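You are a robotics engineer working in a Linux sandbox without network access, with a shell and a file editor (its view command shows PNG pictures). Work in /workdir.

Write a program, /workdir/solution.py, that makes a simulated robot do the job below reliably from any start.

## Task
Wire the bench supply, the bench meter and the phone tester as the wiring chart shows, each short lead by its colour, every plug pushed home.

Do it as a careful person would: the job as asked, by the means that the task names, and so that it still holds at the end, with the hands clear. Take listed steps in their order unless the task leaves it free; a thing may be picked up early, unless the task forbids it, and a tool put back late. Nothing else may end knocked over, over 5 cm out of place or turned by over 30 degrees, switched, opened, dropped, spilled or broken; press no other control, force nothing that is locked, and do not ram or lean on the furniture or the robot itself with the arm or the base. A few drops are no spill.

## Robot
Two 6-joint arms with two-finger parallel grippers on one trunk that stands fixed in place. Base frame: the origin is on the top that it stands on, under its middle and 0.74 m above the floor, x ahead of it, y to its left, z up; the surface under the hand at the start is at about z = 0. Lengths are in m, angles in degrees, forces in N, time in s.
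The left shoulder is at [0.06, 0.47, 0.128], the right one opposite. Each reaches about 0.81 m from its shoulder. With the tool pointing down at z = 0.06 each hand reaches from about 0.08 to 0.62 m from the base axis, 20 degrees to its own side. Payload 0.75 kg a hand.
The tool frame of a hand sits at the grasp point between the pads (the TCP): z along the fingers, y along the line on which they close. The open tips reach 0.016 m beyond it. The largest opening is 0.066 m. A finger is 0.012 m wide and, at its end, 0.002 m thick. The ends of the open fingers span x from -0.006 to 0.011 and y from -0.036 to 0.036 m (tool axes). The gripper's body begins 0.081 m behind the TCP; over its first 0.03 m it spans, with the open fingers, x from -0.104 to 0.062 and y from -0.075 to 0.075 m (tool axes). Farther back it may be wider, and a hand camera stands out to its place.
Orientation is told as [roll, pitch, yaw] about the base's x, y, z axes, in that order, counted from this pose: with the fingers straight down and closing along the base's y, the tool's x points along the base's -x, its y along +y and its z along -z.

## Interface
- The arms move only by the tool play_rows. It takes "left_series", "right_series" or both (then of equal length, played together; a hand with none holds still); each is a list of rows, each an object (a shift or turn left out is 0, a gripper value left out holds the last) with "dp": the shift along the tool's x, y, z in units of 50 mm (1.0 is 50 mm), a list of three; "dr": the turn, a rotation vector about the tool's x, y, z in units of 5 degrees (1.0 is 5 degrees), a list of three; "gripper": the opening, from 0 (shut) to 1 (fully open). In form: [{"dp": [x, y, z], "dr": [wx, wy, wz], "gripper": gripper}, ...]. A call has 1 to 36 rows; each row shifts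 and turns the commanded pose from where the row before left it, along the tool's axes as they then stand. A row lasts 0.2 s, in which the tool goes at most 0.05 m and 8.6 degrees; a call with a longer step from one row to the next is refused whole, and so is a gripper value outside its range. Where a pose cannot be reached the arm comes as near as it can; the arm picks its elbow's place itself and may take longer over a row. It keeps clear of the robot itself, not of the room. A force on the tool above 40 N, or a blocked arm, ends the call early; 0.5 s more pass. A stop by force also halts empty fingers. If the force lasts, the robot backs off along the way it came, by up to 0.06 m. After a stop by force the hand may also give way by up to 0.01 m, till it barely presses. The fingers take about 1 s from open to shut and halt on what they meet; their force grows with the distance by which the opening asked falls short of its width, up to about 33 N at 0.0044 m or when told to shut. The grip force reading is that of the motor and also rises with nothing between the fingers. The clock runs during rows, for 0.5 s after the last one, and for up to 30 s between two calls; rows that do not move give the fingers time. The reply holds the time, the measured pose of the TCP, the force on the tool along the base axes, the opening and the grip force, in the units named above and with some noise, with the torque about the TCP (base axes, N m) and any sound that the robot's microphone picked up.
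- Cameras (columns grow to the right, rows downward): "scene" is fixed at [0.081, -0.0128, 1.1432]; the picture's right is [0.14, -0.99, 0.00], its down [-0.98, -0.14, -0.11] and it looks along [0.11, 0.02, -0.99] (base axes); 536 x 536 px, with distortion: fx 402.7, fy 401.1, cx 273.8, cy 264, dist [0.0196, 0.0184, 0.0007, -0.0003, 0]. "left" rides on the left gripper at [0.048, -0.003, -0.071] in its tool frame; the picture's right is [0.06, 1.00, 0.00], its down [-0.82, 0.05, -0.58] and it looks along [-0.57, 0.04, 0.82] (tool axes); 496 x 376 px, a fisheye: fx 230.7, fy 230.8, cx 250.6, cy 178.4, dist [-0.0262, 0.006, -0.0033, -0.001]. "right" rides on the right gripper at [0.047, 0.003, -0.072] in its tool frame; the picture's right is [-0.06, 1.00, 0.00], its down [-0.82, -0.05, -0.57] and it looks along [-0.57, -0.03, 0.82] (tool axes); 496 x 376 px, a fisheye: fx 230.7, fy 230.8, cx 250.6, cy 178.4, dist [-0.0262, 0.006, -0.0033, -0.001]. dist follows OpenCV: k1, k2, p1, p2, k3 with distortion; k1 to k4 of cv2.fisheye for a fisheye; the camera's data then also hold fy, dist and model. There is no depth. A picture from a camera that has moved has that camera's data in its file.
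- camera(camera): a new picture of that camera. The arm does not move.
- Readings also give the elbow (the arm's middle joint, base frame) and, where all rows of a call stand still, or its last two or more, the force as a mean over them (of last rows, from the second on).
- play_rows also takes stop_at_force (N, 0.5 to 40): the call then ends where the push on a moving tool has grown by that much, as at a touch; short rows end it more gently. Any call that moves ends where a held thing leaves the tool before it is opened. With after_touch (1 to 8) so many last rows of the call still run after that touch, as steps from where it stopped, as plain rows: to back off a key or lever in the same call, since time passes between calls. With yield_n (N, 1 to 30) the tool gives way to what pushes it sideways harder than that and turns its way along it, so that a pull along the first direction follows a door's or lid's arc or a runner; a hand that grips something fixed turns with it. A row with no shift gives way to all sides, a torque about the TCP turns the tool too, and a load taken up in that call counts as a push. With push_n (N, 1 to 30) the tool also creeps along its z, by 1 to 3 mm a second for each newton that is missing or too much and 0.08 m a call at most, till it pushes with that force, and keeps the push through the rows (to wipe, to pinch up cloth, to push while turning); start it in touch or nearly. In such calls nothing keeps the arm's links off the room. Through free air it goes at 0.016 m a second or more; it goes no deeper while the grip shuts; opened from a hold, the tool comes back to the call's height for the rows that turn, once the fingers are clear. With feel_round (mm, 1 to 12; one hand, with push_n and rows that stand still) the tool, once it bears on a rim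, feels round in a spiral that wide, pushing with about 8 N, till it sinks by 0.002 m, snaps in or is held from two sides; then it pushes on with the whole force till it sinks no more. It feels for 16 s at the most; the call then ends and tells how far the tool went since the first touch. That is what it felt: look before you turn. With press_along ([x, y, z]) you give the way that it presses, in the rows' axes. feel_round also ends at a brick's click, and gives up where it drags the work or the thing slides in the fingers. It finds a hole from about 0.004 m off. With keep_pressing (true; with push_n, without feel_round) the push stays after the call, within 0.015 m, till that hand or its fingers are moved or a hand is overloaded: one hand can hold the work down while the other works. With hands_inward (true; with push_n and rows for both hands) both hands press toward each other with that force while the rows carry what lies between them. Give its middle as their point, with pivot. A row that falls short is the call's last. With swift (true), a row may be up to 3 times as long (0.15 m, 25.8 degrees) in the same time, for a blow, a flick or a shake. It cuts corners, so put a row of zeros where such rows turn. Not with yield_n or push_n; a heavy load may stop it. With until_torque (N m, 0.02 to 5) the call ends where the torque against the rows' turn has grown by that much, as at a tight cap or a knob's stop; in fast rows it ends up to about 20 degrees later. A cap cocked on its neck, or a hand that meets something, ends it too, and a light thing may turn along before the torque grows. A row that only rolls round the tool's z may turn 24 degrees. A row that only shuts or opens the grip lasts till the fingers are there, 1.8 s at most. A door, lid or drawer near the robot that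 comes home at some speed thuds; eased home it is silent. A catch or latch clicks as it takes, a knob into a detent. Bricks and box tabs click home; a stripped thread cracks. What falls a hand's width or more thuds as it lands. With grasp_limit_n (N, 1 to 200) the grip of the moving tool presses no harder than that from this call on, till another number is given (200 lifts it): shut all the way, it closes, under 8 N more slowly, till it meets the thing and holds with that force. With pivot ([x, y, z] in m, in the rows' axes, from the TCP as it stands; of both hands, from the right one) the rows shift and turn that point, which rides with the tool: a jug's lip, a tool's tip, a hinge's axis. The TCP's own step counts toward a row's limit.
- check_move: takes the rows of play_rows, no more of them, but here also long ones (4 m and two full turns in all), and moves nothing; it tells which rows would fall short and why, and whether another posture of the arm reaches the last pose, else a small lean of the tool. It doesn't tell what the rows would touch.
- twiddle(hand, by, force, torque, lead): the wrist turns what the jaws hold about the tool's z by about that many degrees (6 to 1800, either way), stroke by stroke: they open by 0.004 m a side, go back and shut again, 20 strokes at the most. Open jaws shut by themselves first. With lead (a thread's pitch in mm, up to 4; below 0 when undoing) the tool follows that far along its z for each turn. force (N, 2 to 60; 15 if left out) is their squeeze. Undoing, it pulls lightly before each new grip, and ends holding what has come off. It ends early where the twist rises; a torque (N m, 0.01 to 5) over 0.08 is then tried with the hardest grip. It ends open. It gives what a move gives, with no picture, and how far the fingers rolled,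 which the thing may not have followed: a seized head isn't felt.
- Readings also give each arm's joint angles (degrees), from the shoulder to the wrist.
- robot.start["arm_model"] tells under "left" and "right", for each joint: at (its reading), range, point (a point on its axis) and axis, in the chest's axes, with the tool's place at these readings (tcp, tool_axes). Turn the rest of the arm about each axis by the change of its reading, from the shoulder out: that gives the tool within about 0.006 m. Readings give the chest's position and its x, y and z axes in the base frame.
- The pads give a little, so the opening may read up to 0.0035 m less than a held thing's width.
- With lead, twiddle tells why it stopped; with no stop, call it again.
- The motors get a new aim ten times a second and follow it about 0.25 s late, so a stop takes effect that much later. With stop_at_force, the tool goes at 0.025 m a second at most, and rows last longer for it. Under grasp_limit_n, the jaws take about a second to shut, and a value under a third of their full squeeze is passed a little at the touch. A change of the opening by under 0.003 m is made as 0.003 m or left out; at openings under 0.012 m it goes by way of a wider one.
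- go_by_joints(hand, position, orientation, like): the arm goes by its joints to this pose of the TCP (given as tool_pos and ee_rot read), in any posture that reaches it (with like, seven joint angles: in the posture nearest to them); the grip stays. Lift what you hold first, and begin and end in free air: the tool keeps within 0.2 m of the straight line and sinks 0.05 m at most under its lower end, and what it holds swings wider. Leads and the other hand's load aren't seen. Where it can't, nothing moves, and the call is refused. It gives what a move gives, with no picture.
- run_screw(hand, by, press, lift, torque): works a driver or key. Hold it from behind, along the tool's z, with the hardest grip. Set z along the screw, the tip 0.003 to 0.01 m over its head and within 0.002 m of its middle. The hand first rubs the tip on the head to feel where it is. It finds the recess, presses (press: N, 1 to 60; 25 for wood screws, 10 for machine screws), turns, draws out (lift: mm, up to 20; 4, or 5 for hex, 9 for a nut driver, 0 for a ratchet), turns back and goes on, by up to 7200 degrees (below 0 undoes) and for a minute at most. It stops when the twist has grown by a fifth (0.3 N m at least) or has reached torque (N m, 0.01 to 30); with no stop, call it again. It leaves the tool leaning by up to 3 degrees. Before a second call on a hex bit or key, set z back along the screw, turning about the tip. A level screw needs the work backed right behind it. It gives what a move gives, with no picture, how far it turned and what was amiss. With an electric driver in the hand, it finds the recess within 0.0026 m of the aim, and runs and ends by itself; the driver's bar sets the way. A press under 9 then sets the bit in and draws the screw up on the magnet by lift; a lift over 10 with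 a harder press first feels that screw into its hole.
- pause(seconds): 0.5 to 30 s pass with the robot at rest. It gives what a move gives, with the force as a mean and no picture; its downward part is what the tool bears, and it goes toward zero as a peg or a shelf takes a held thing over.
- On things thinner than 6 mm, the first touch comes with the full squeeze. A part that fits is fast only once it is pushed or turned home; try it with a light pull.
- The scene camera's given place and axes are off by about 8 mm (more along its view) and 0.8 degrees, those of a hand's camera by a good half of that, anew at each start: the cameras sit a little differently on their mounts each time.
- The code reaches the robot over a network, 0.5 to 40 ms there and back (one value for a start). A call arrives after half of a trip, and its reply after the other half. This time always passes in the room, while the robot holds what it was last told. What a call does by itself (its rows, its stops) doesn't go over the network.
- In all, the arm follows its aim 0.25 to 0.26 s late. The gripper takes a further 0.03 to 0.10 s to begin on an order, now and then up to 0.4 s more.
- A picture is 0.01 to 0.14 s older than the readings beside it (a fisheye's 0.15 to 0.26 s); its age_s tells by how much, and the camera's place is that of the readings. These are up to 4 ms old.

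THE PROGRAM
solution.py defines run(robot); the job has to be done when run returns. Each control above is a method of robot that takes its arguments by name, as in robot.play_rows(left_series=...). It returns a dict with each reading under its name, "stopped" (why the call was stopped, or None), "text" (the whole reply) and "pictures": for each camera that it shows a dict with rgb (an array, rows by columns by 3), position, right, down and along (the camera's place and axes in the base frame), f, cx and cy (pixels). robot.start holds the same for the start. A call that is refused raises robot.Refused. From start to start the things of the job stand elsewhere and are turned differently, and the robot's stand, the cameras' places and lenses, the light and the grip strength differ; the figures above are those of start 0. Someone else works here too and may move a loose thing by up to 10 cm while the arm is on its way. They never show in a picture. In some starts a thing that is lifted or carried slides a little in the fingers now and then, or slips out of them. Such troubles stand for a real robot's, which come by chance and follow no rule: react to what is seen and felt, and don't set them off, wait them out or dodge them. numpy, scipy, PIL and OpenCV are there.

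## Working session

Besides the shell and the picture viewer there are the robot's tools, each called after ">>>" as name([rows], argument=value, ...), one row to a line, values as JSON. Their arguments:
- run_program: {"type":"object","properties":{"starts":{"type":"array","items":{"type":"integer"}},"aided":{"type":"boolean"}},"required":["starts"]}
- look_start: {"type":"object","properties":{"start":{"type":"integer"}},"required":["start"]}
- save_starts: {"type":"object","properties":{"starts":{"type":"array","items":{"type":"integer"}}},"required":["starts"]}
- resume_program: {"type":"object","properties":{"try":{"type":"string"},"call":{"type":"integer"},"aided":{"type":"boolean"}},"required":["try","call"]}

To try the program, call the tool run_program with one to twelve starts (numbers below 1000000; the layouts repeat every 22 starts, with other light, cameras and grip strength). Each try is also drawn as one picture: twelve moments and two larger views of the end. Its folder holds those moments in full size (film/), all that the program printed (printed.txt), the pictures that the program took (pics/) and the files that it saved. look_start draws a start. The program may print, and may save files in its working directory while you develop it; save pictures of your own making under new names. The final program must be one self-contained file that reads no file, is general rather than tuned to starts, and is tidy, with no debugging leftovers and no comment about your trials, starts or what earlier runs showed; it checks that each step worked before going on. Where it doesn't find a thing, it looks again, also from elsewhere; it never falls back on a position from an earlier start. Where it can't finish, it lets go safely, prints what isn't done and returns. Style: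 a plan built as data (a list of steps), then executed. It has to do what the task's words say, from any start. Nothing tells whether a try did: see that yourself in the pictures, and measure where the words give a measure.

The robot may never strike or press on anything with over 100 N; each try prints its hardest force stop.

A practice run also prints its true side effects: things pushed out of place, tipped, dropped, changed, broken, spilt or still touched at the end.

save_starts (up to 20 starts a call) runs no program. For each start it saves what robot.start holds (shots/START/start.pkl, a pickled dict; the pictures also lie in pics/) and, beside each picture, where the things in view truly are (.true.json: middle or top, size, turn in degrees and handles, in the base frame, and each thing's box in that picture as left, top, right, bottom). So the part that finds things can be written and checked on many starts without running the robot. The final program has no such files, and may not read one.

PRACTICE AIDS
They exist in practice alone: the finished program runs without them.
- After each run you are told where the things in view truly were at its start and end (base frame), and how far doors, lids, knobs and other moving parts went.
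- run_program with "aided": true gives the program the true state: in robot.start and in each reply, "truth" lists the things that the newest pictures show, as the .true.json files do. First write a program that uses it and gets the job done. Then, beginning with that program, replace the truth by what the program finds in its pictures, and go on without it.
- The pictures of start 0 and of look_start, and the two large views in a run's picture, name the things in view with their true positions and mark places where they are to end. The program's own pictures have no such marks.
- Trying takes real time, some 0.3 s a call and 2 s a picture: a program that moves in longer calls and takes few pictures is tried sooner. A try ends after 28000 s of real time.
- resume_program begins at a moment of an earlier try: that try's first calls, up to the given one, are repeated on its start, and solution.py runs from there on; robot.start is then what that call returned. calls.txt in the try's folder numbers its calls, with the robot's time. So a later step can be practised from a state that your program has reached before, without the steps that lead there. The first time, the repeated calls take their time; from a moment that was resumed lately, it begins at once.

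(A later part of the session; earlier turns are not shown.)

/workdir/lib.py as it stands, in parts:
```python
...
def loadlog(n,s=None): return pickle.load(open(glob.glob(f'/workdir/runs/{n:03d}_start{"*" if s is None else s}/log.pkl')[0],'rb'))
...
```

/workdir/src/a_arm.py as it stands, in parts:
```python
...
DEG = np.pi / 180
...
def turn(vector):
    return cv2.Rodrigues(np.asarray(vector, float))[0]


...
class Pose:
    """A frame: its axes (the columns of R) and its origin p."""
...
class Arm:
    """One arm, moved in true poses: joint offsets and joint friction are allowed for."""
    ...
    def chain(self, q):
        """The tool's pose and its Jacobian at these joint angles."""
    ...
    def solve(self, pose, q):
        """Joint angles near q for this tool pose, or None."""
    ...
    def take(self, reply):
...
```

```bash
cd /workdir && cat src/a_arm.py src/b_eye.py
```

```text
import itertools

import cv2
import numpy as np
from scipy import ndimage
from scipy.optimize import least_squares
from scipy.spatial.transform import Rotation

MM = 0.001
DEG = np.pi / 180
X, Y, Z = np.eye(3)
FULL_OPENING = 0.066


class Trouble(Exception):
    """A step did not work."""


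# ---------------------------------------------------------------- geometry

def turn(vector):
    return cv2.Rodrigues(np.asarray(vector, float))[0]


def turn_vector(matrix):
    return Rotation.from_matrix(matrix).as_rotvec()


def unit(vector):
    return vector / (np.linalg.norm(vector, axis=-1, keepdims=True) + 1e-12)


class Pose:
    """A frame: its axes (the columns of R) and its origin p."""

    def __init__(self, R=None, p=(0, 0, 0)):
        self.R = np.eye(3) if R is None else R
        self.p = np.array(p, float)

    def __matmul__(self, other):
        return Pose(self.R @ other.R, self(other.p))

    def __call__(self, points):
        return np.asarray(points) @ self.R.T + self.p

    def inverse(self):
        return Pose(self.R.T, -self.R.T @ self.p)

    def shifted(self, shift):
        return Pose(self.R, self.p + shift)

    def way_to(self, other):
        return np.r_[other.p - self.p, turn_vector(other.R @ self.R.T)]

    def moved(self, way):
        return Pose(turn(way[3:]) @ self.R, self.p + way[:3])


def hand_axes(yaw=0.0, lean=0.0, roll=0.0):
    """Tool axes: fingers down, tips leaning ahead, rolled about and turned to the heading."""
    return turn(Z * yaw) @ turn(X * roll) @ turn(-Y * lean) @ np.diag([-1.0, 1.0, -1.0])


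# ---------------------------------------------------------------- the arm

class Arm:
    """One arm, moved in true poses: joint offsets and joint friction are allowed for."""

    JOINTS = [0, 1, 3, 4, 5, 6]
    JERK = np.array([0.05, 0.1, 0.08, 0.1, 0.1, 0.1]) * DEG

    def __init__(self, robot, side):
        self.robot, self.side = robot, side
        model = robot.start["arm_model"][side]
        chest = Pose(np.array(robot.start["chest axes"]).T, robot.start["chest position"])
        self.rest = np.array(model["at"])[self.JOINTS] * DEG
        self.range = np.array(model["range"])[self.JOINTS] * DEG
        self.axes = unit(np.array(model["axis"])[self.JOINTS]) @ chest.R.T
        self.points = chest(np.array(model["point"])[self.JOINTS])
        self.rest_tool = chest @ Pose(turn(turn_vector(np.array(model["tool_axes"]).T)), model["tcp"])
        self.offset = np.zeros(6)
        # How far the command must lead each joint to move it down and up; refined while working.
        self.lead = np.array([[-0.15, -1.3, -0.35, -0.1, -0.45, -0.2], [0.2, 0.3, 0.4, 0.2, -0.05, 0.25]]) * DEG
        self.take(robot.start)
        self.command = self.read_pose

    def chain(self, q):
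        """The tool's pose and its Jacobian at these joint angles."""
        frame, axes, points = Pose(), [], []
        for axis, point, angle in zip(self.axes, self.points, q - self.rest):
            axes.append(frame.R @ axis)
            points.append(frame(point))
            R = turn(axis * angle)
            frame = frame @ Pose(R, point - R @ point)
        tool = frame @ self.rest_tool
        return tool, np.c_[np.cross(axes, tool.p - np.array(points)), axes].T

    def solve(self, pose, q):
        """Joint angles near q for this tool pose, or None."""
        for _ in range(40):
            tool, jacobian = self.chain(q)
            way = tool.way_to(pose)
            if np.abs(way).max() < 1e-5:
                return q
            step = np.linalg.solve(jacobian.T @ jacobian + 1e-6 * np.eye(6), jacobian.T @ way)
            q = q + step * min(1.0, 0.4 / np.abs(step).max())
        return None

    def reaches(self, pose):
        q = self.solve(pose, self.q + self.offset)
        return q is not None and bool(np.all((q > self.range[:, 0] + 6 * DEG) & (q < self.range[:, 1] - 6 * DEG)))

    def take(self, reply):
        def read(name):
            return np.array(reply[f"{self.side}_{name}"], float)
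        R = Rotation.from_euler("xyz", read("ee_rot"), degrees=True).as_matrix() @ hand_axes()
        self.read_pose = Pose(R, read("tool_pos"))
        q = read("joint angles")[self.JOINTS] * DEG
        tool, jacobian = self.chain(q)
        weight = np.repeat([1 / (0.1 * MM), 1 / (0.06 * DEG)], 3)
        system = np.vstack([jacobian * weight[:, None], np.eye(6) / (0.035 * DEG)])
        self.q = q + np.linalg.lstsq(system, np.r_[tool.way_to(self.read_pose) * weight, np.zeros(6)], rcond=None)[0]
        self.force = read("mean force" if f"{self.side}_mean force" in reply else "force")
        self.width = float(read("gripper_width"))

    @property
    def pose(self):
        return self.chain(self.q + self.offset)[0]

    def play(self, commands, opening=None, **options):
        """Send commanded poses as rows."""
        rows, last = [], self.command
        for command in commands:
            way = last.way_to(command)
            count = int(max(np.linalg.norm(way[:3]) / 0.048, np.linalg.norm(way[3:]) / (8.3 * DEG))) + 1
            for pose in [last.moved(way * (i + 1) / count) for i in range(count)]:
                step = last.inverse() @ pose
                row = {"dp": (step.p / 0.05).tolist(), "dr": (turn_vector(step.R) / (5 * DEG)).tolist()}
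                if opening is not None:
                    row["gripper"] = float(np.clip(opening / FULL_OPENING, 0, 1))
                rows.append((row, pose))
                last = pose
        for first in range(0, len(rows), 36):
            part = rows[first:first + 36]
            reply = self.robot.play_rows(**{f"{self.side}_series": [row for row, _ in part]}, **options)
            self.take(reply)
            self.command = part[-1][1]
            if reply["stopped"]:
                self.command = self.read_pose
                raise Trouble(f"the arm was stopped: {reply['stopped']}")

    def grip(self, opening, rows=4, **options):
        self.play([self.command] * rows, opening, **options)

    def move(self, *poses, speed=0.15, opening=None, wait=1):
        """Go along straight lines through these poses, easing into the last."""
        at, q, commands = self.pose, self.q + self.offset, []
        lead = self.lead.mean(0)
        for pose in poses:
            way = at.way_to(pose)
            count = int(max(np.linalg.norm(way[:3]) / (0.2 * speed), np.linalg.norm(way[3:]) / (7 * DEG))) + 1
            shares = np.arange(1, count + 1) / count
            if pose is poses[-1]:
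                shares = np.r_[shares[:-1], 1 - 0.4 / count, 1 - 0.1 / count, 1]
            for share in shares:
                q_next = self.solve(at.moved(way * share), q)
                if q_next is None:
                    raise Trouble("a pose is out of reach")
                lead = np.clip(lead + 6 * (q_next - q), *self.lead)
                q = q_next
                commands.append(self.chain(q - self.offset + lead)[0])
            at = pose
        self.play(commands + commands[-1:] * wait, opening)

    def settle(self, pose, point=(0, 0, 0), within=0.5 * MM, tries=6):
        """Nudge the joints till this point of the tool is where it is in the given pose."""
        for attempt in range(tries + 1):
            tool, jacobian = self.chain(self.q + self.offset)
            miss = np.r_[pose(point) - tool(point), tool.way_to(pose)[3:]]
            distance = np.linalg.norm(miss[:3])
            if attempt == tries or (distance < within and np.linalg.norm(miss[3:]) < 1.5 * DEG):
                return distance
            jacobian[:3] += np.cross(jacobian[3:].T, tool(point) - tool.p).T
            step = self.best_nudge(jacobian, miss)
            before, lag = self.q, self.solve(self.command, self.q) - self.q
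            side, joints = (step > 0).astype(int), np.arange(6)
            middle = self.lead.mean(0)
            lead = middle + 0.85 * (np.where(step == 0, np.clip(lag, *self.lead), self.lead[side, joints]) - middle)
            self.play([self.chain(before + lag + share * (step + lead - lag))[0] for share in (0.6, 0.9, 1, 1)])
            short = np.clip(before + step - self.q, -0.3 * DEG, 0.3 * DEG) * (step != 0)
            self.lead += 0.4 * short
            self.lead[side, joints] += 0.2 * short
            self.lead.sort(axis=0)

    def best_nudge(self, jacobian, miss):
        """A joint step against this miss; since each joint slips in jerks, only the worthwhile ones move."""
        weight = np.repeat([1, 0.3 * MM / DEG], 3)
        system, jerks = jacobian * weight[:, None], self.JERK * np.linalg.norm(jacobian[:3], axis=0)
        options = []
        for chosen in itertools.product((0, 1), repeat=6):
            step = np.linalg.lstsq(system * chosen, miss * weight, rcond=None)[0] * chosen
            options.append((np.sum((system @ step - miss * weight) ** 2) + np.sum((jerks * chosen) ** 2), step))
        return min(options, key=lambda option: option[0])[1]


# ---------------------------------------------------------------- pictures

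def ramp(value, start, end):
    return np.clip((value - start) / (end - start), 0, 1)


class View:
    """A picture of the hand's fisheye camera, with the arm's state when it was taken."""

    def __init__(self, picture, q, width):
        self.rgb = picture["rgb"].astype(np.float32)
        self.log = np.log(cv2.GaussianBlur(self.rgb, (0, 0), 0.7) + 6)
        self.focal = np.array([picture["f"], picture["fy"]])
        self.centre = np.array([picture["cx"], picture["cy"]])
        self.lens = np.r_[np.array(picture["dist"])[::-1], 1]
        self.q, self.width = q, width
        self.tool = self.pose = None

    def pixels(self, points):
        local = (np.asarray(points) - self.pose.p) @ self.pose.R
        radius = np.hypot(local[..., :1], local[..., 1:2]) + 1e-12
        angle = np.arctan2(radius, local[..., 2:])
        bent = angle * np.polyval(self.lens, np.minimum(angle, 1.4) ** 2)
        return self.centre + self.focal * local[..., :2] * bent / radius

    def rays(self, pixels):
        flat = (np.asarray(pixels, float) - self.centre) / self.focal
        angle = bent = np.linalg.norm(flat, axis=-1, keepdims=True)
        for _ in range(8):
            angle = bent / np.polyval(self.lens, angle ** 2)
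        return np.concatenate([unit(flat) * np.sin(angle), np.cos(angle)], -1) @ self.pose.R.T

    def on_plane(self, pixel, point, normal):
        ray = self.rays(pixel)
        return self.pose.p + ray * ((point - self.pose.p) @ normal) / (ray @ normal)

    def likeness(self, colour):
        """From 0 to 1, how much each pixel has this colour."""
        r, g, b = np.moveaxis(self.log, 2, 0)
        if colour == "red":
            return ramp(r - g, 0.4, 0.7) * ramp(g - b, 0.6, 0.4)
        if colour == "yellow":
            return ramp(g - b, 0.5, 0.8) * ramp(r - g, 0.6, 0.4)
        if colour == "blue":
            return ramp(b - r, 0.35, 0.6) * ramp(b - g, 0.1, 0.25)
        if colour == "green":
            return ramp(g - r, 0.15, 0.35) * ramp(g - b, 0.0, 0.15)
        bright = self.log.max(2)
        around = cv2.morphologyEx(cv2.blur(bright, (5, 5)), cv2.MORPH_CLOSE, np.ones((61, 61), np.uint8))
        return ramp(around - bright, 0.5, 0.85) * ramp(np.ptp(self.log, axis=2), 0.65, 0.45)

    def covered(self, solids):
        """Mask of the pixels on which these convex solids, given by their corners, lie."""
        mask = np.zeros(self.rgb.shape[:2], np.uint8)
        for corners in solids:
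            points = np.vstack([corners, (corners[:, None] + corners[None]).reshape(-1, 3) / 2])
            cv2.fillConvexPoly(mask, cv2.convexHull(self.pixels(points).round().astype(np.int32)), 1)
        return mask > 0

    def blind(self):
        """Mask of the fingers and of the dark border round the fisheye's circle."""
        rows, columns = np.indices(self.rgb.shape[:2])
        border = np.hypot(columns - self.centre[0], rows - self.centre[1]) > 1.03 * self.focal[0]
        return border | self.covered([self.tool(part) for part in finger_parts(self.width)])


def sample(image, pixels, smooth=cv2.INTER_LINEAR):
    pixels = np.asarray(pixels, np.float32)
    return cv2.remap(image, pixels[..., 0], pixels[..., 1], smooth)


def finger_parts(width):
    """Convex pieces of both fingers, in tool axes."""
    pieces = ([(16, -3, 9, 0, 2.5), (-38, -23, 19, 6, 27)],
              [(-38, -23, 19, 6, 27), (-44, -25, 26, 6.5, 28)],
              [(-44, -25, 26, 6.5, 28), (-58, -30, 26, 7.5, 30)])
    return [np.array([(x * MM, side * (width / 2 + y * MM), z * MM)
                      for z, front, rear, inner, outer in piece for x in (front, rear) for y in (inner, outer)])
            for side in (-1, 1) for piece in pieces]


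def fingertip_pixels(views):
    """The corners of the open fingertips in tool axes, and where the pictures show them."""
    view, zoom, found = views[-1], 4, []
    bright = np.percentile([v.rgb.max(2) for v in views], 70, axis=0).astype(np.float32)
    for side in (-1, 1):
        corner = np.array([8.5, side * 33.2, 15.5]) * MM
        guess = view.pixels(view.tool(corner))
        left, top = guess.astype(int) - 32
        patch = cv2.resize(bright[top:top + 64, left:left + 64], None, fx=zoom, fy=zoom, interpolation=cv2.INTER_CUBIC)
        labels, count = ndimage.label(patch < np.percentile(patch, [5, 75]).mean())
        if count:
            rows, columns = np.nonzero(labels == np.bincount(labels[labels > 0]).argmax())
            points = (np.c_[columns, rows] + 0.5) / zoom - 0.5 + [left, top]
            reach = points @ unit(view.pixels(view.tool(corner + np.array([1.5, -side, 0]) * MM)) - guess)
            tip = points[reach > reach.max() - 0.4].mean(0)
            if np.abs(tip - guess).max() < 28:
                found.append((corner, tip))
    return found


# ---------------------------------------------------------------- instruments
# An instrument's frame lies at the foot of its front's middle: x into the case, y left, z up.

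SOCKETS = {
    "meter": {"A": (20 * MM, "red"), "COM": (-20 * MM, "black")},
    "supply": {"+": (35 * MM, "red"), "-": (0.0, "black"), "ID": (-35 * MM, "blue")},
    "tester": {"+": (35 * MM, "red"), "-": (0.0, "black"), "ID": (-35 * MM, "blue")},
}
SOCKET_HEIGHT = 31.5 * MM
CASE = np.array([110, 116, 80]) * MM
CASE_CORNERS = np.array([(x, y, z) for x in (0, 1) for y in (-0.5, 0.5) for z in (0, 1)]) * CASE


def flat_pose(x, y, yaw, z=0.0):
    return Pose(turn(Z * yaw), (x, y, z))


def heading(pose):
    return np.arctan2(pose.R[1, 0], pose.R[0, 0])


def socket_point(instrument, label):
    return np.array([0, SOCKETS[instrument][label][0], SOCKET_HEIGHT])


def circle(angles):
    return np.stack([0 * angles, np.cos(angles), np.sin(angles)], -1)


def find_instruments(view):
    """Rough frames of the instruments whose rows of socket rings this view shows from above."""
    cell = 1.5 * MM
    xs = view.pose.p[0] + np.arange(0.07, 0.32, cell)
    ys = view.pose.p[1] + np.arange(-0.25, 0.25, cell)
    grid = np.stack(np.broadcast_arrays(xs[:, None], ys[None], SOCKET_HEIGHT), -1)
    image = np.dstack([view.likeness(c) for c in ("red", "blue", "yellow", "green")]
                      + [view.log[..., 0], view.log.max(2), ~view.blind()]).astype(np.float32)
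    red, blue, yellow, green, redness, bright, free = range(7)
    # Only the upper part of a ring counts, since a plug hides the rest.
    ways = circle(np.linspace(-20, 200, 8) * DEG)
    inner, outer = (np.array([sample(image, view.pixels(grid + way * radius)) for way in ways])
                    for radius in (5.7 * MM, 11.8 * MM))
    seen = inner[..., free] * outer[..., free] * (1 - outer[..., :green].max(-1))
    darker = ramp(outer[..., bright] - inner[..., bright], 0.1, 0.45) * (1 - inner[..., :yellow].max(-1))
    rings = {"red": np.maximum(inner[..., red], inner[..., yellow]), "blue": inner[..., blue],
             "black": np.maximum(darker, inner[..., yellow])}
    is_green = outer[..., green].mean(0)
    is_light = ramp(outer[..., bright].mean(0) - inner[..., redness].mean(0), -0.3, -0.1)
    fronts = {"tester": is_green, "supply": (1 - is_green) * is_light, "meter": (1 - is_green) * (1 - is_light)}
    found = {}
    for name, sockets in SOCKETS.items():
        maps = [(offset, (rings[colour] * seen).mean(0) * (ramp(fronts[name], 0.2, 0.6) if colour == "red" else 1))
                for offset, colour in sockets.values()]
        best = 0.6
        for yaw in np.arange(-32, 33, 2) * DEG:
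            across = np.array([-np.sin(yaw), np.cos(yaw)]) / cell
            score = np.prod([ndimage.shift(ring, -offset * across, order=1) for offset, ring in maps], 0)
            score = cv2.GaussianBlur(score ** (1 / len(maps)), (0, 0), 0.6)
            i, j = np.unravel_index(score.argmax(), score.shape)
            if score[i, j] > best:
                best, found[name] = score[i, j], flat_pose(xs[i], ys[j], yaw)
    return found


def ring_pixel(view, front, centre, share=0.7):
    """The pixel of the middle of the socket ring near this point, if that share of its rim is seen."""
    step, count = 0.25 * MM, 48
    ways = circle(np.arange(count) * 2 * np.pi / count)
    radii = 4 * MM + step * np.arange(37)
    terms, rays = np.c_[np.ones(count), ways[:, 1:]], np.arange(count)
    hidden = view.blind().astype(np.float32)
    for _ in range(4):
        pixels = view.pixels(centre + (ways[:, None] * radii[:, None]) @ front.R.T)
        profiles = sample(view.rgb, pixels, cv2.INTER_CUBIC)
        free = sample(hidden, pixels)[:, 10:25].max(1) < 0.5
        if free.mean() < share:
            return None
        rim = np.median(profiles[free, 10:27], 0)
        misfit = np.stack([((profiles[:, k:k + 17] - rim) ** 2).mean((1, 2)) for k in range(21)], 1)
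        k = misfit[:, 1:-1].argmin(1) + 1
        before, at, after = misfit[rays, k - 1], misfit[rays, k], misfit[rays, k + 1]
        shifts = step * (k - 10 + np.clip(0.5 * (before - after) / np.maximum(before - 2 * at + after, 1e-9), -1, 1))
        weights = good = free * (at < 0.5 * rim.var(0).mean()) * 1.0
        for _ in range(3):
            fit = np.linalg.lstsq(terms * weights[:, None], shifts * weights, rcond=None)[0]
            left = np.abs(shifts - terms @ fit)
            weights = good / (1 + (left / (0.4 * MM)) ** 2)
        centre = centre + front.R[:, 1:] @ fit[1:]
    return view.pixels(centre) if (good * (left < 0.7 * MM)).mean() >= share else None


class Eye:
    """The hand camera. It learns its mount and the arm's joint offsets from the socket rings."""

    def __init__(self, robot, arm):
        self.robot, self.arm = robot, arm
        picture = robot.start["pictures"][arm.side]
        axes = turn(turn_vector(np.stack([picture[name] for name in ("right", "down", "along")], 1)))
        self.mount = self.given_mount = arm.read_pose.inverse() @ Pose(axes, picture["position"])

    def place(self, view):
        view.tool = self.arm.chain(view.q + self.arm.offset)[0]
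        view.pose = view.tool @ self.mount
        return view

    def look(self):
        picture = self.robot.camera(camera=self.arm.side)["pictures"][self.arm.side]
        return self.place(View(picture, self.arm.q, self.arm.width))

    def calibrate(self, views, sightings, fronts):
        """Fit joint offsets, mount and instrument frames together; gives the frames and the misfit in pixels."""
        names, tips = list(fronts), fingertip_pixels(views)
        spread = np.r_[np.array([0.4, 0.5, 0.5, 1.5, 1.5, 3]) * DEG, [4 * MM] * 3, [0.8 * DEG] * 3]

        def misfit(x):
            self.arm.offset, self.mount = x[:6], self.given_mount.moved(x[6:12])
            frames = {name: flat_pose(*place) for name, place in zip(names, x[12:].reshape(-1, 3))}
            for view in views:
                self.place(view)
            rings = [view.pixels(frames[name](socket_point(name, label))) - pixel
                     for view, name, label, pixel in sightings]
            fingers = [views[0].pixels(views[0].tool(corner)) - pixel for corner, pixel in tips]
            return np.r_[np.ravel(rings) / 0.3, np.ravel(fingers) / 0.6, x[:12] / spread], frames, rings

        x = np.r_[self.arm.offset, self.given_mount.way_to(self.mount),
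                  np.ravel([(*fronts[name].p[:2], heading(fronts[name])) for name in names])]
        x = least_squares(lambda x: misfit(x)[0], x, loss="soft_l1", f_scale=1.5, x_scale=0.01, max_nfev=40).x
        _, frames, rings = misfit(x)
        return frames, np.median(np.linalg.norm(rings, axis=1))


def ring_sightings(view, fronts, share=0.7):
    found = [(view, name, label, ring_pixel(view, front, front(socket_point(name, label)), share))
             for name, front in fronts.items() for label in SOCKETS[name]]
    return [sighting for sighting in found if sighting[3] is not None]
```

```bash
cd /workdir && cat src/c_plug.py src/d_job.py src/dev.py e3.py lib.py show.py
```

```text
# ---------------------------------------------------------------- plugs
# A plug's frame lies in the middle of its body's front: x along the pin, z up through a flat.

PIN, BODY, FLAT = 16 * MM, 29 * MM, 5.5 * MM


def turned_part(sides, *profile):
    """Corners of a part with so many sides, from (x, half width across the flats) in mm."""
    rim = circle((np.arange(sides) + 0.5) * 2 * np.pi / sides) / np.cos(np.pi / sides)
    return np.vstack([(x * X + half * rim) * MM for x, half in profile])


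# The eight-sided body, the sleeve behind it and the first stretch of wire.
PLUG_PARTS = [turned_part(8, (0, 5.5), (-26, 5.5), (-29.1, 4.5)), turned_part(16, (-29, 3.1), (-36.6, 2.9)),
              turned_part(8, (-37, 1.7), (-45, 1.7))]


def outline(view, plug):
    """Points of the plug (in its own frame) on its outline in this view, and the outward normals there."""
    parts = PLUG_PARTS
    pixels = [view.pixels(plug(part)).astype(np.float32) for part in parts]
    hulls = [cv2.convexHull(p, returnPoints=False)[:, 0] for p in pixels]
    points, normals = [], []
    for k in (0, 1):
        others = [pixels[i][hulls[i]] for i in range(3) if i != k]
        for a, b in zip(hulls[k], np.roll(hulls[k], -1)):
            edge = pixels[k][b] - pixels[k][a]
            count = int(np.linalg.norm(edge) / 2) + 1
            for share in (np.arange(count) + 0.5) / count:
                pixel = (pixels[k][a] + edge * share).tolist()
                if all(cv2.pointPolygonTest(other, pixel, True) < -1.2 for other in others):
                    points.append(parts[k][a] + (parts[k][b] - parts[k][a]) * share)
                    normals.append(unit(np.array([edge[1], -edge[0]])))
    return np.reshape(points, (-1, 3)), np.reshape(normals, (-1, 2))


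def find_edges(view, likeness, pixels, normals, reach):
    """Where along these normals the plug's colour ends, and how clearly (0 to 1)."""
    steps = np.arange(-reach - 3, reach + 3.1, 0.5)
    line = pixels[:, None] + normals[:, None] * steps[:, None]
    colours, like = sample(view.rgb, line, cv2.INTER_CUBIC), sample(likeness, line)
    slope = np.linalg.norm(ndimage.gaussian_filter1d(colours, 1.2, axis=1, order=1), axis=2)
    ending = like[:, :-10] * (1 - like[:, 10:])
    score = slope[:, 5:-5] * ending * np.exp(-0.5 * (steps[5:-5] / reach) ** 2)
    rows, k = np.arange(len(pixels))[:, None], score.argmax(1)[:, None]
    clear = ending[rows, k][:, 0]
    k = k + 3 + slope[rows, k + np.arange(3, 8)].argmax(1)[:, None]
    near = k + np.arange(-3, 4)
    weights = np.maximum(slope[rows, near] - 0.6 * slope[rows, k], 1e-9)
    return pixels + normals * ((steps[near] * weights).sum(1) / weights.sum(1))[:, None], clear


def fit_plug(shots, colour, plug, expected, spread, reaches=(5, 3, 2)):
    """Fit the plug's outline in these views; gives its pose and the share of the outline that fits.

    `spread` tells how far it may lie from `expected`: shifts along and turns about that frame's axes.
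    """
    likenesses = [view.likeness(colour) for view in shots]
    way, share = Pose().way_to(expected.inverse() @ plug), 0.0
    for reach in reaches:
        edges = []
        for view, likeness in zip(shots, likenesses):
            points, normals = outline(view, plug)
            if len(points) < 8:
                return plug, 0.0
            edges.append((view, points, normals, *find_edges(view, likeness, view.pixels(plug(points)), normals, reach)))
        clear = np.concatenate([edge[-1] for edge in edges]) > 0.3

        def gaps(way):
            pose = expected @ Pose().moved(way)
            return np.concatenate([((view.pixels(pose(points)) - found) * normals).sum(1)
                                   for view, points, normals, found, _ in edges])

        for _ in range(4):
            gap = gaps(way)
            weight = clear / 0.8 / np.sqrt(1 + (gap / (0.25 * reach)) ** 2)
            slopes = np.stack([(gaps(way + 1e-5 * e) - gap) / 1e-5 for e in np.eye(6)], 1)
            system = np.vstack([slopes * weight[:, None], np.diag(1 / spread)])
            way = way - np.linalg.lstsq(system, np.r_[gap * weight, way / spread], rcond=None)[0]
        plug, share = expected @ Pose().moved(way), np.mean(clear & (np.abs(gaps(way)) < 0.9))
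    return plug, share


def spread_of(x, y, z, roll, pitch, yaw):
    return np.array([x * MM, y * MM, z * MM, roll * DEG, pitch * DEG, yaw * DEG])


def find_plugs(view, colour, solids):
    """Plugs of this colour that lie on the bench in this view, best first; `solids` are passed over."""
    xs, ys = (view.tool.p[i] + np.arange(-1, 1, MM / half) * half
              for i, half in enumerate([0.06 + 0.6 * view.pose.p[2]] * 2))
    grid = np.stack(np.broadcast_arrays(xs[:, None], ys[None], FLAT), -1)
    free = ~ndimage.binary_dilation(view.blind() | view.covered(solids), iterations=2)
    top = sample((view.likeness(colour) * free).astype(np.float32), view.pixels(grid))
    i, j = np.mgrid[-36:37, -36:37]
    best, yaws = np.zeros_like(top), np.zeros_like(top)
    for yaw in np.arange(-180, 180, 10) * DEG:
        ahead, aside = i * np.cos(yaw) + j * np.sin(yaw), np.abs(j * np.cos(yaw) - i * np.sin(yaw))
        zones = [(0.8, (np.abs(ahead) < 13.5) & (aside < 5)), (0.2, (np.abs(ahead + 25) < 9) & (aside < 2)),
                 (-0.6, (np.abs(ahead) < 18) & (np.abs(aside - 10) < 2)), (-0.3, (np.abs(ahead - 22) < 4) & (aside < 6))]
        score = cv2.filter2D(top, -1, sum(weight * zone / zone.sum() for weight, zone in zones).astype(np.float32))
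        yaws[score > best] = yaw
        best = np.maximum(best, score)
    plugs = []
    for _ in range(5):
        i, j = np.unravel_index(best.argmax(), best.shape)
        if best[i, j] < 0.5:
            break
        fits = []
        for yaw in (yaws[i, j], yaws[i, j] + np.pi):
            guess = flat_pose(xs[i], ys[j], yaw, FLAT) @ Pose(p=BODY / 2 * X)
            fits.append(fit_plug([view], colour, guess, guess, spread_of(5, 5, 0.5, 1, 1, 10)))
        plug, share = fits[1] if fits[1][1] > fits[0][1] + 0.08 else fits[0]
        if share > 0.5:
            plugs.append((share + best[i, j], plug))
        best[np.hypot(xs[:, None] - xs[i], ys[None] - ys[j]) < 14 * MM] = 0
    return [plug for _, plug in sorted(plugs, key=lambda entry: -entry[0])]


# ---------------------------------------------------------------- the job

LEAN = 20 * DEG
GRIP_POINT = np.array([3, 0, 11]) * MM


class Job:
    def __init__(self, robot):
        self.arm = Arm(robot, "right")
        self.eye = Eye(robot, self.arm)
        self.fronts = {}

    def look_from(self, pose, **options):
        self.arm.move(pose, wait=2, **options)
        return self.eye.look()

    def survey(self):
        """Find the three instruments, then view each from several sides to calibrate hand and camera."""
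        views, sightings = [], []
        sweep = [(x, y) for x in (0.28, 0.21) for first in (-0.31, -0.38, -0.45) for y in np.arange(first, 0.05, 0.14)]
        for x, y in sweep:
            view = self.look_from(Pose(hand_axes(0, 10 * DEG), (x, y, 0.13)), opening=FULL_OPENING)
            views.append(view)
            for name, front in reversed(find_instruments(view).items()):
                rings = ring_sightings(view, {name: front})
                apart = all(np.linalg.norm(front.p - other.p) > 0.08 for other in self.fronts.values())
                if name not in self.fronts and apart and len(rings) == len(SOCKETS[name]):
                    self.fronts[name] = front
                    sightings += rings
            if len(self.fronts) == len(SOCKETS):
                break
        else:
            raise Trouble("not all of the instruments were found")
        sides = [(0.08, 0.075, 0, 18, 0), (0.10, 0.11, -28, 5, 12), (0.09, 0.065, 28, 25, -12)]
        for number, name in enumerate(reversed(list(self.fronts))):
            for distance, height, yaw, lean, roll in sides:
                yaw *= (-1) ** number * DEG
                local = Pose(hand_axes(yaw, lean * DEG, roll * DEG), turn(Z * yaw) @ X * -distance + Z * height)
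                if self.arm.reaches(self.fronts[name] @ local):
                    views.append(self.look_from(self.fronts[name] @ local))
                    front = find_instruments(views[-1]).get(name, self.fronts[name])
                    if np.linalg.norm(front.p - self.fronts[name].p) < 0.06:
                        sightings += ring_sightings(views[-1], {name: front})
            self.fronts, misfit = self.eye.calibrate(views, sightings, self.fronts)
        sightings = [sighting for view in views for sighting in ring_sightings(view, self.fronts)]
        self.fronts, misfit = self.eye.calibrate(views, sightings, self.fronts)
        dbg("survey", len(views), len(sightings), round(misfit, 2), (self.arm.offset / DEG).round(2), {n: (f.p.round(4), round(heading(f) / DEG, 1)) for n, f in self.fronts.items()})
        dbg_cal(self)

    def grasp_pose(self, plug, lean=LEAN, roll=0.0, gap=1.0 * MM):
        R = hand_axes(heading(plug), lean, roll)
        tips = np.array([(8.5, side * 8, 15.5) for side in (-1, 1)]) * MM
        p = plug(-14 * MM * X) - R @ GRIP_POINT
        return Pose(R, (p[0], p[1], gap - (tips @ R[2]).min()))

# ---- dev
import pickle, time, traceback
np.set_printoptions(suppress=True,linewidth=200)
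LOG=[]
class Rec:
    def __init__(s,robot): s._r=robot; s.start=robot.start; s.Refused=robot.Refused; LOG.append(dict(name='start',r=robot.start)); s.truth=robot.start.get('truth')
    def __getattr__(s,n):
        def f(**k):
            r=getattr(s._r,n)(**k); LOG.append(dict(name=n,k=k,r=r))
            if n=='camera': s.truth=r.get('truth')
            return r
        return f
def tag(**k): LOG[-1].update(k)
def save(): pickle.dump(LOG,open('log.pkl','wb'))
OFFS={0.3263:[-0.1,0.61,-0.1,-1.33,0.78,-2.58],0.2824:[-0.47,0.07,0.02,0.95,0.32,-3.81],0.2862:[0.06,0.09,0.12,-0.55,-0.08,-0.75]}
_OUT=[]
def dbg(*a):
    if not _OUT: _OUT.append(open('out.txt','w'))
    print(len(LOG)-1,' '.join(str(x) for x in a).replace('np.float64','').replace('array',''),file=_OUT[0],flush=True)
def dbg_cal(j): tag(cal=(j.arm.offset,j.eye.given_mount.way_to(j.eye.mount),{n:(*f.p[:2],heading(f)) for n,f in j.fronts.items()}))
def mmdeg(w): return (w/np.repeat([MM,DEG],3)).round(1)
def run(robot):
    robot=Rec(robot)
    try:
        j=Job(robot); a=j.arm; j.survey()
        plugs=[t for t in robot.start['truth'] if 'plug' in t['name']]
        for k,name,label in ((5,'supply','+'),(3,'tester','ID'),(0,'meter','COM')):
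            t=plugs[k]; c=t['name'].split()[0]; sol=[f(CASE_CORNERS) for f in j.fronts.values()]
            p=flat_pose(*t['centre'][:2],(t['yaw']+90)*DEG,FLAT)@Pose(p=X*.0105)
            v1=j.look_from(j.grasp_pose(p).shifted(Z*0.06),opening=0.066); p=min(find_plugs(v1,c,sol),key=lambda q:np.linalg.norm(q.p-p.p))
            v2=j.look_from(j.grasp_pose(p).shifted(Z*0.018),opening=0.03)
            p,sh=fit_plug([v1,v2],c,p,flat_pose(*p.p[:2],heading(p),FLAT),spread_of(5,5,2,10,4,10)); dbg(c,'plug',mmdeg(Pose().way_to(p)),sh)
            P=j.grasp_pose(p); a.move(P,speed=0.04,opening=0.022); dbg('settle',a.settle(P,within=0.0008)); a.grip(0,6)
            h=a.pose.inverse()@p; pitch=np.arctan2(h.R[2,0],-h.R[0,0]); h=Pose(hand_axes(0,pitch).T,h.p*[1,0,1]); dbg('w',a.width,(h.p*1000).round(1),pitch/DEG)
            v=j.look_from(P.shifted(Z*0.045),speed=0.06); q,sh=fit_plug([v],c,v.tool@h,v.tool@h,spread_of(2,1,.7,3,2,1)); dbg('held',mmdeg(Pose().way_to((v.tool@h).inverse()@q)),sh); h0=h; h=v.tool.inverse()@q
            f=j.fronts[name]; S=Pose(f.R,f(socket_point(name,label)))
            def at(d): return S@Pose(p=X*(d-PIN))@h.inverse()
            def where(): return mmdeg(Pose().way_to(S.inverse()@a.pose@h@Pose(p=X*PIN)))
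            a.move(at(-0.03).shifted(Z*0.02),at(-0.014),speed=0.08,wait=2); v=j.eye.look()
            q,sh=fit_plug([v],c,v.tool@h,v.tool@h0,spread_of(2,1,.7,3,2,1)); dbg('held',mmdeg(Pose().way_to((v.tool@h0).inverse()@q)),sh); h=v.tool.inverse()@q
            px=ring_pixel(v,f,S.p,0.45); dbg('ring',px,None if px is None else (S.inverse()(v.on_plane(px,S.p,S.R[:,0]))*1000).round(2),where())
            if px is not None: S=Pose(S.R,v.on_plane(px,S.p,S.R[:,0]))
            a.move(at(-0.003),speed=0.03); dbg(where()); dbg('settle',a.settle(at(-0.002),h(X*PIN)),where()); j.eye.look()
            for i in range(22):
                a.play([a.command.shifted(S.R[:,0]*0.001*k) for k in (1,2,2,2)])
                dbg('push',2*i+2,where(),'F',(a.force@S.R).round(1),'lag',((a.solve(a.command,a.q)-a.q)/DEG).round(2),[l for l in LOG[-1]['r']['text'].split('\n') if 'sound' in l or 'hear' in l])
                if i%4==3: j.eye.look(); dbg([(u['name'],u['centre'],u['yaw'],u['tilt']) for u in robot.truth if name in u['name'] or (u['name']==t['name'] and u['centre'][2]>.02)])
                if -(a.force@S.R)[0]>30: break
            j.eye.look(); dbg([(u['name'],u['centre'],u['yaw'],u['tilt']) for u in robot.truth if name in u['name'] or (u['name']==t['name'] and u['centre'][2]>.02)])
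            a.move(a.pose); a.grip(0.022); j.look_from(a.pose.shifted(Z*0.05-X*.02)); dbg([(u['name'],u['centre'],u['yaw'],u['tilt']) for u in robot.truth if name in u['name'] or (u['name']==t['name'])])
    except Exception: dbg(traceback.format_exc())
    save()
import glob,pickle,time,sys
for _f in sorted(glob.glob('/workdir/src/[a-z]_*.py')): exec(compile(open(_f).read(),_f,'exec'))
np.set_printoptions(suppress=True,linewidth=200)
from show import grid
def loadlog(n,s=None): return pickle.load(open(glob.glob(f'/workdir/runs/{n:03d}_start{"*" if s is None else s}/log.pkl')[0],'rb'))
def setup(L,start=None):
    class R: pass
    R.start=start or L[0]['r']
    arm=Arm(R,'right'); eye=Eye(R,arm); V={}
    for i,l in enumerate(L):
        if 'clock' in l['r']: arm.take(l['r'])
        elif 'right' in l['r'].get('pictures',{}): V[i]=eye.place(View(l['r']['pictures']['right'],arm.q,arm.width)); V[i].truth=l['r'].get('truth'); V[i].l=l
    return arm,eye,V
def usecal(st,arm,eye,V):
    o,m,F=pickle.load(open('/workdir/cal.pkl','rb'))[st]; arm.offset=o; eye.mount=eye.given_mount.moved(m)
    for v in V.values(): eye.place(v)
    return {n:flat_pose(*f) for n,f in F.items()}
def crop(v,c,r,z,pts=(),label='',gamma=1,ry=None):
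    ry=ry or r; c=np.round(c).astype(int); im=cv2.copyMakeBorder((255*(v.rgb/255)**gamma).astype(np.uint8),200,200,200,200,0)[c[1]+200-ry:c[1]+200+ry,c[0]+200-r:c[0]+200+r,::-1]
    im=cv2.resize(im,None,fx=z,fy=z,interpolation=cv2.INTER_CUBIC)
    for P,col in zip(pts,[(0,255,0),(255,0,255),(0,255,255),(255,255,0)]):
        for p in np.reshape(P,(-1,2)): cv2.circle(im,tuple((((p-c+[r,ry]+.5)*z-.5)*16).astype(int)),16,col,-1,cv2.LINE_AA,4)
    im=im[::-1,::-1].copy(); cv2.putText(im,str(label),(3,14),0,0.45,(0,255,0),1); return im
import sys,cv2,numpy as np,glob
def grid(ims,cols):
    h=max(i.shape[0] for i in ims); w=max(i.shape[1] for i in ims)
    ims=[cv2.copyMakeBorder(i,0,h-i.shape[0],0,w-i.shape[1],0) for i in ims]
    while len(ims)%cols: ims.append(np.zeros_like(ims[0]))
    return np.vstack([np.hstack(ims[i:i+cols]) for i in range(0,len(ims),cols)])
if __name__=='__main__':
    run=glob.glob(f'runs/{int(sys.argv[1]):03d}_*')[0]; sc=float(sys.argv[2]); cols=int(sys.argv[3]); ims=[]
    for n in sys.argv[4:]:
        f=sorted(glob.glob(f'{run}/pics/{int(n):03d}_*.png'))[0]; im=cv2.imread(f)
        if 'scene' not in f: im=im[::-1,::-1]
        im=cv2.resize(im,None,fx=sc,fy=sc,interpolation=cv2.INTER_CUBIC); cv2.putText(im,n,(5,20),0,0.7,(0,255,0),2); ims.append(im)
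    cv2.imwrite('v/o.png',grid(ims,cols))
```

```bash
cd /workdir && cat > t20.py <<'E'
from lib import *
L=loadlog(8)
class R: pass
R.start=L[0]['r']; a=Arm(R,'right'); cmd=a.command
T=[];G=[];I=[]
for i,l in enumerate(L):
    if l['name']!='play_rows': continue
    for r in l['k']['right_series']:
        cmd=cmd@Pose(turn(np.array(r['dr'])*5*DEG),np.array(r['dp'])*.05)
    a.take(l['r'])
    if l['r']['stopped']: cmd=a.read_pose; continue
    t,J=a.chain(a.q); lag=a.solve(cmd,a.q)-a.q
    W=np.r_[a.force,l['r']['right_wrist_torque']]
    T.append(-J.T@W); G.append(lag); I.append(i)
T=np.array(T);G=np.array(G)
for j in range(6):
    A=np.c_[G[:,j],np.ones(len(G))]; c=np.linalg.lstsq(A,T[:,j],rcond=None)[0]
    print(j,c.round(3),'zero at deg',(-c[1]/c[0]/DEG).round(2),'res',(A@c-T[:,j]).std().round(3))
print(L[70]['r']['text'])
for k in range(0,len(I),4): print(I[k],(G[k]/DEG).round(2),T[k].round(2))
E
python3 t20.py
```

```text
0 [116.192   0.066] zero at deg -0.03 res 0.598
1 [48.851 -0.096] zero at deg 0.11 res 1.651
2 [235.478   0.5  ] zero at deg -0.12 res 2.255
3 [66.81  -0.597] zero at deg 0.51 res 0.49
4 [118.248  -2.185] zero at deg 1.06 res 1.826
5 [4.128 0.003] zero at deg -0.04 res 0.047
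clock: 101.8
left_tool_pos: [0.3002, 0.4698, 0.3264]
left_ee_rot: [0.0, 0.5, 0.1]
left_force: [0.1, 0.2, 0.1]
left_mean force: [-0.49, -0.25, -0.15]
left_wrist_torque: [-0.01, -0.01, 0.03]
left_gripper_width: 0.0659
left_grip_force: 0.1
left_joint angles: [0.0, -19.2, 0.0, 90.7, 0.0, 109.0, 0.1]
left_elbow: [0.0181, 0.47, 0.4309]
right_tool_pos: [0.3747, -0.1338, 0.043]
right_ee_rot: [-1.9, -19.5, 0.0]
right_force: [-27.5, -18.0, 10.6]
right_mean force: [-27.78, -18.74, 9.42]
right_wrist_torque: [0.1, 0.03, -0.11]
right_gripper_width: 0.0104
right_grip_force: 32.5
right_joint angles: [54.1, 21.6, 0.0, 99.3, -21.9, 51.1, 67.1]
right_elbow: [0.1571, -0.336, 0.3848]
right joints allow a turn about the tool's z of: [110.0, -240.0]
chest position: [0.0001, -0.0002, 0.1278]
chest axes: [[1.0, 0.0, 0.0001], [0.0, 1.0, -0.0001], [-0.0001, 0.0001, 1.0]]
1 [ 0.01  0.41  0.49 -0.25 -0.46  0.05] [ 0.23  1.17  1.55  0.15 -0.04 -0.04]
9 [-0.14  0.74 -0.42  0.22 -0.15 -0.24] [ 0.51 -1.02 -3.65 -0.09 -1.56 -0.02]
17 [ 0.4   0.64 -0.87 -0.15  0.56  0.25] [ 0.37 -1.04 -3.62 -0.12 -1.59 -0.03]
25 [ 0.32  0.36 -0.75  0.34  0.22  0.5 ] [ 0.86 -1.29 -4.16 -0.17 -2.38  0.07]
33 [-0.32  0.53 -0.7   0.36  0.13  0.33] [-0.1  -1.11 -3.92 -0.09 -1.91  0.03]
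41 [-0.03  0.46  0.31 -0.03  0.03  0.13] [-0.35  1.57  1.62  0.03  0.29 -0.  ]
46 [-0.27  0.35 -0.44  0.27 -0.52 -0.12] [ 0.41 -0.73 -3.55 -0.47 -2.13 -0.05]
51 [ 0.12 -0.08 -0.22  0.47  0.18 -0.54] [-0.04  0.4   0.58  0.03  0.29 -0.04]
56 [-0.27  0.26 -0.63  0.47  0.14 -0.59] [ 0.3  -0.91 -4.13 -0.47 -2.08 -0.  ]
61 [-0.46  0.51 -0.92  0.25  0.08 -0.55] [-0.7   0.22 -3.46 -0.76 -2.22 -0.03]
66 [-1.02  0.72 -1.2  -0.25 -0.57 -1.08] [-1.81  1.07 -6.64 -1.46 -4.26 -0.07]
71 [-1.52  0.95 -1.57 -0.84 -0.74 -1.31] [-3.58  1.88 -7.98 -2.31 -5.38 -0.17]
77 [ 0.04 -0.42 -0.18  0.45  0.33 -0.72] [-1.11  3.94  3.97  0.18  0.95 -0.14]
83 [-0.03  0.32  0.01  0.52  0.31 -0.57] [-0.21  1.65  1.98  0.19  0.34  0.01]
89 [ 0.04  0.39 -0.94 -0.19  0.56  0.44] [-0.03 -0.38 -2.82 -0.28 -1.56 -0.02]
94 [ 0.43 -0.09 -0.19  0.06  0.71 -0.06] [ 0.42 -0.13 -0.97  0.   -0.43 -0.02]
99 [-0.11  0.22 -0.59  0.29  0.22 -0.37] [-0.01 -0.65 -3.45 -0.23 -1.55  0.07]
104 [-0.22  0.08 -1.06 -0.27 -0.1  -0.26] [-0.46 -0.52 -5.21 -0.54 -2.68 -0.03]
109 [-0.47 -0.03 -1.77 -0.64 -0.06 -0.2 ] [-1.16 -1.67 -9.16 -1.02 -4.03  0.05]
114 [-0.63 -0.32 -2.21 -1.06 -0.33 -0.01] [ -1.82  -3.56 -12.37  -1.47  -5.05   0.02]
120 [-0.03  0.59 -2.29  0.4   1.32 -0.22] [ 1.63 -2.43 -5.   -0.24 -3.76 -0.01]
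126 [-0.01  0.17 -0.85  0.42  0.16  0.22] [-0.69  4.97  2.92  0.32  0.    0.04]
130 [ 0.   -0.16 -0.91  0.32  0.53 -0.09] [ 0.43  0.62 -1.1  -0.05 -1.53  0.02]
136 [ 0.03 -0.1  -1.2   0.1   1.   -0.13] [ 0.29 -1.07 -2.74 -0.46 -1.33 -0.03]
141 [-0.22  0.07 -1.2   0.4   0.66 -0.28] [ 0.26 -1.19 -3.58 -0.49 -1.95  0.01]
146 [-0.68  0.25 -1.44  0.02  0.3  -0.64] [-0.99 -0.78 -4.09 -0.89 -2.52 -0.  ]
151 [-1.01  0.46 -1.67 -0.34 -0.04 -0.73] [-1.64  0.07 -6.56 -1.49 -4.49 -0.1 ]
156 [-1.49  0.6  -1.9  -0.68 -0.08 -0.88] [-2.89 -0.14 -6.81 -1.87 -4.65 -0.08]
161 [-1.32  0.39 -1.65 -0.54  0.19 -0.35] [-2.98 -0.32 -5.22 -1.73 -3.51 -0.04]
166 [-1.41  0.6  -1.98 -0.49  0.32 -0.44] [-3.11  0.07 -6.17 -1.72 -4.19  0.01]
```

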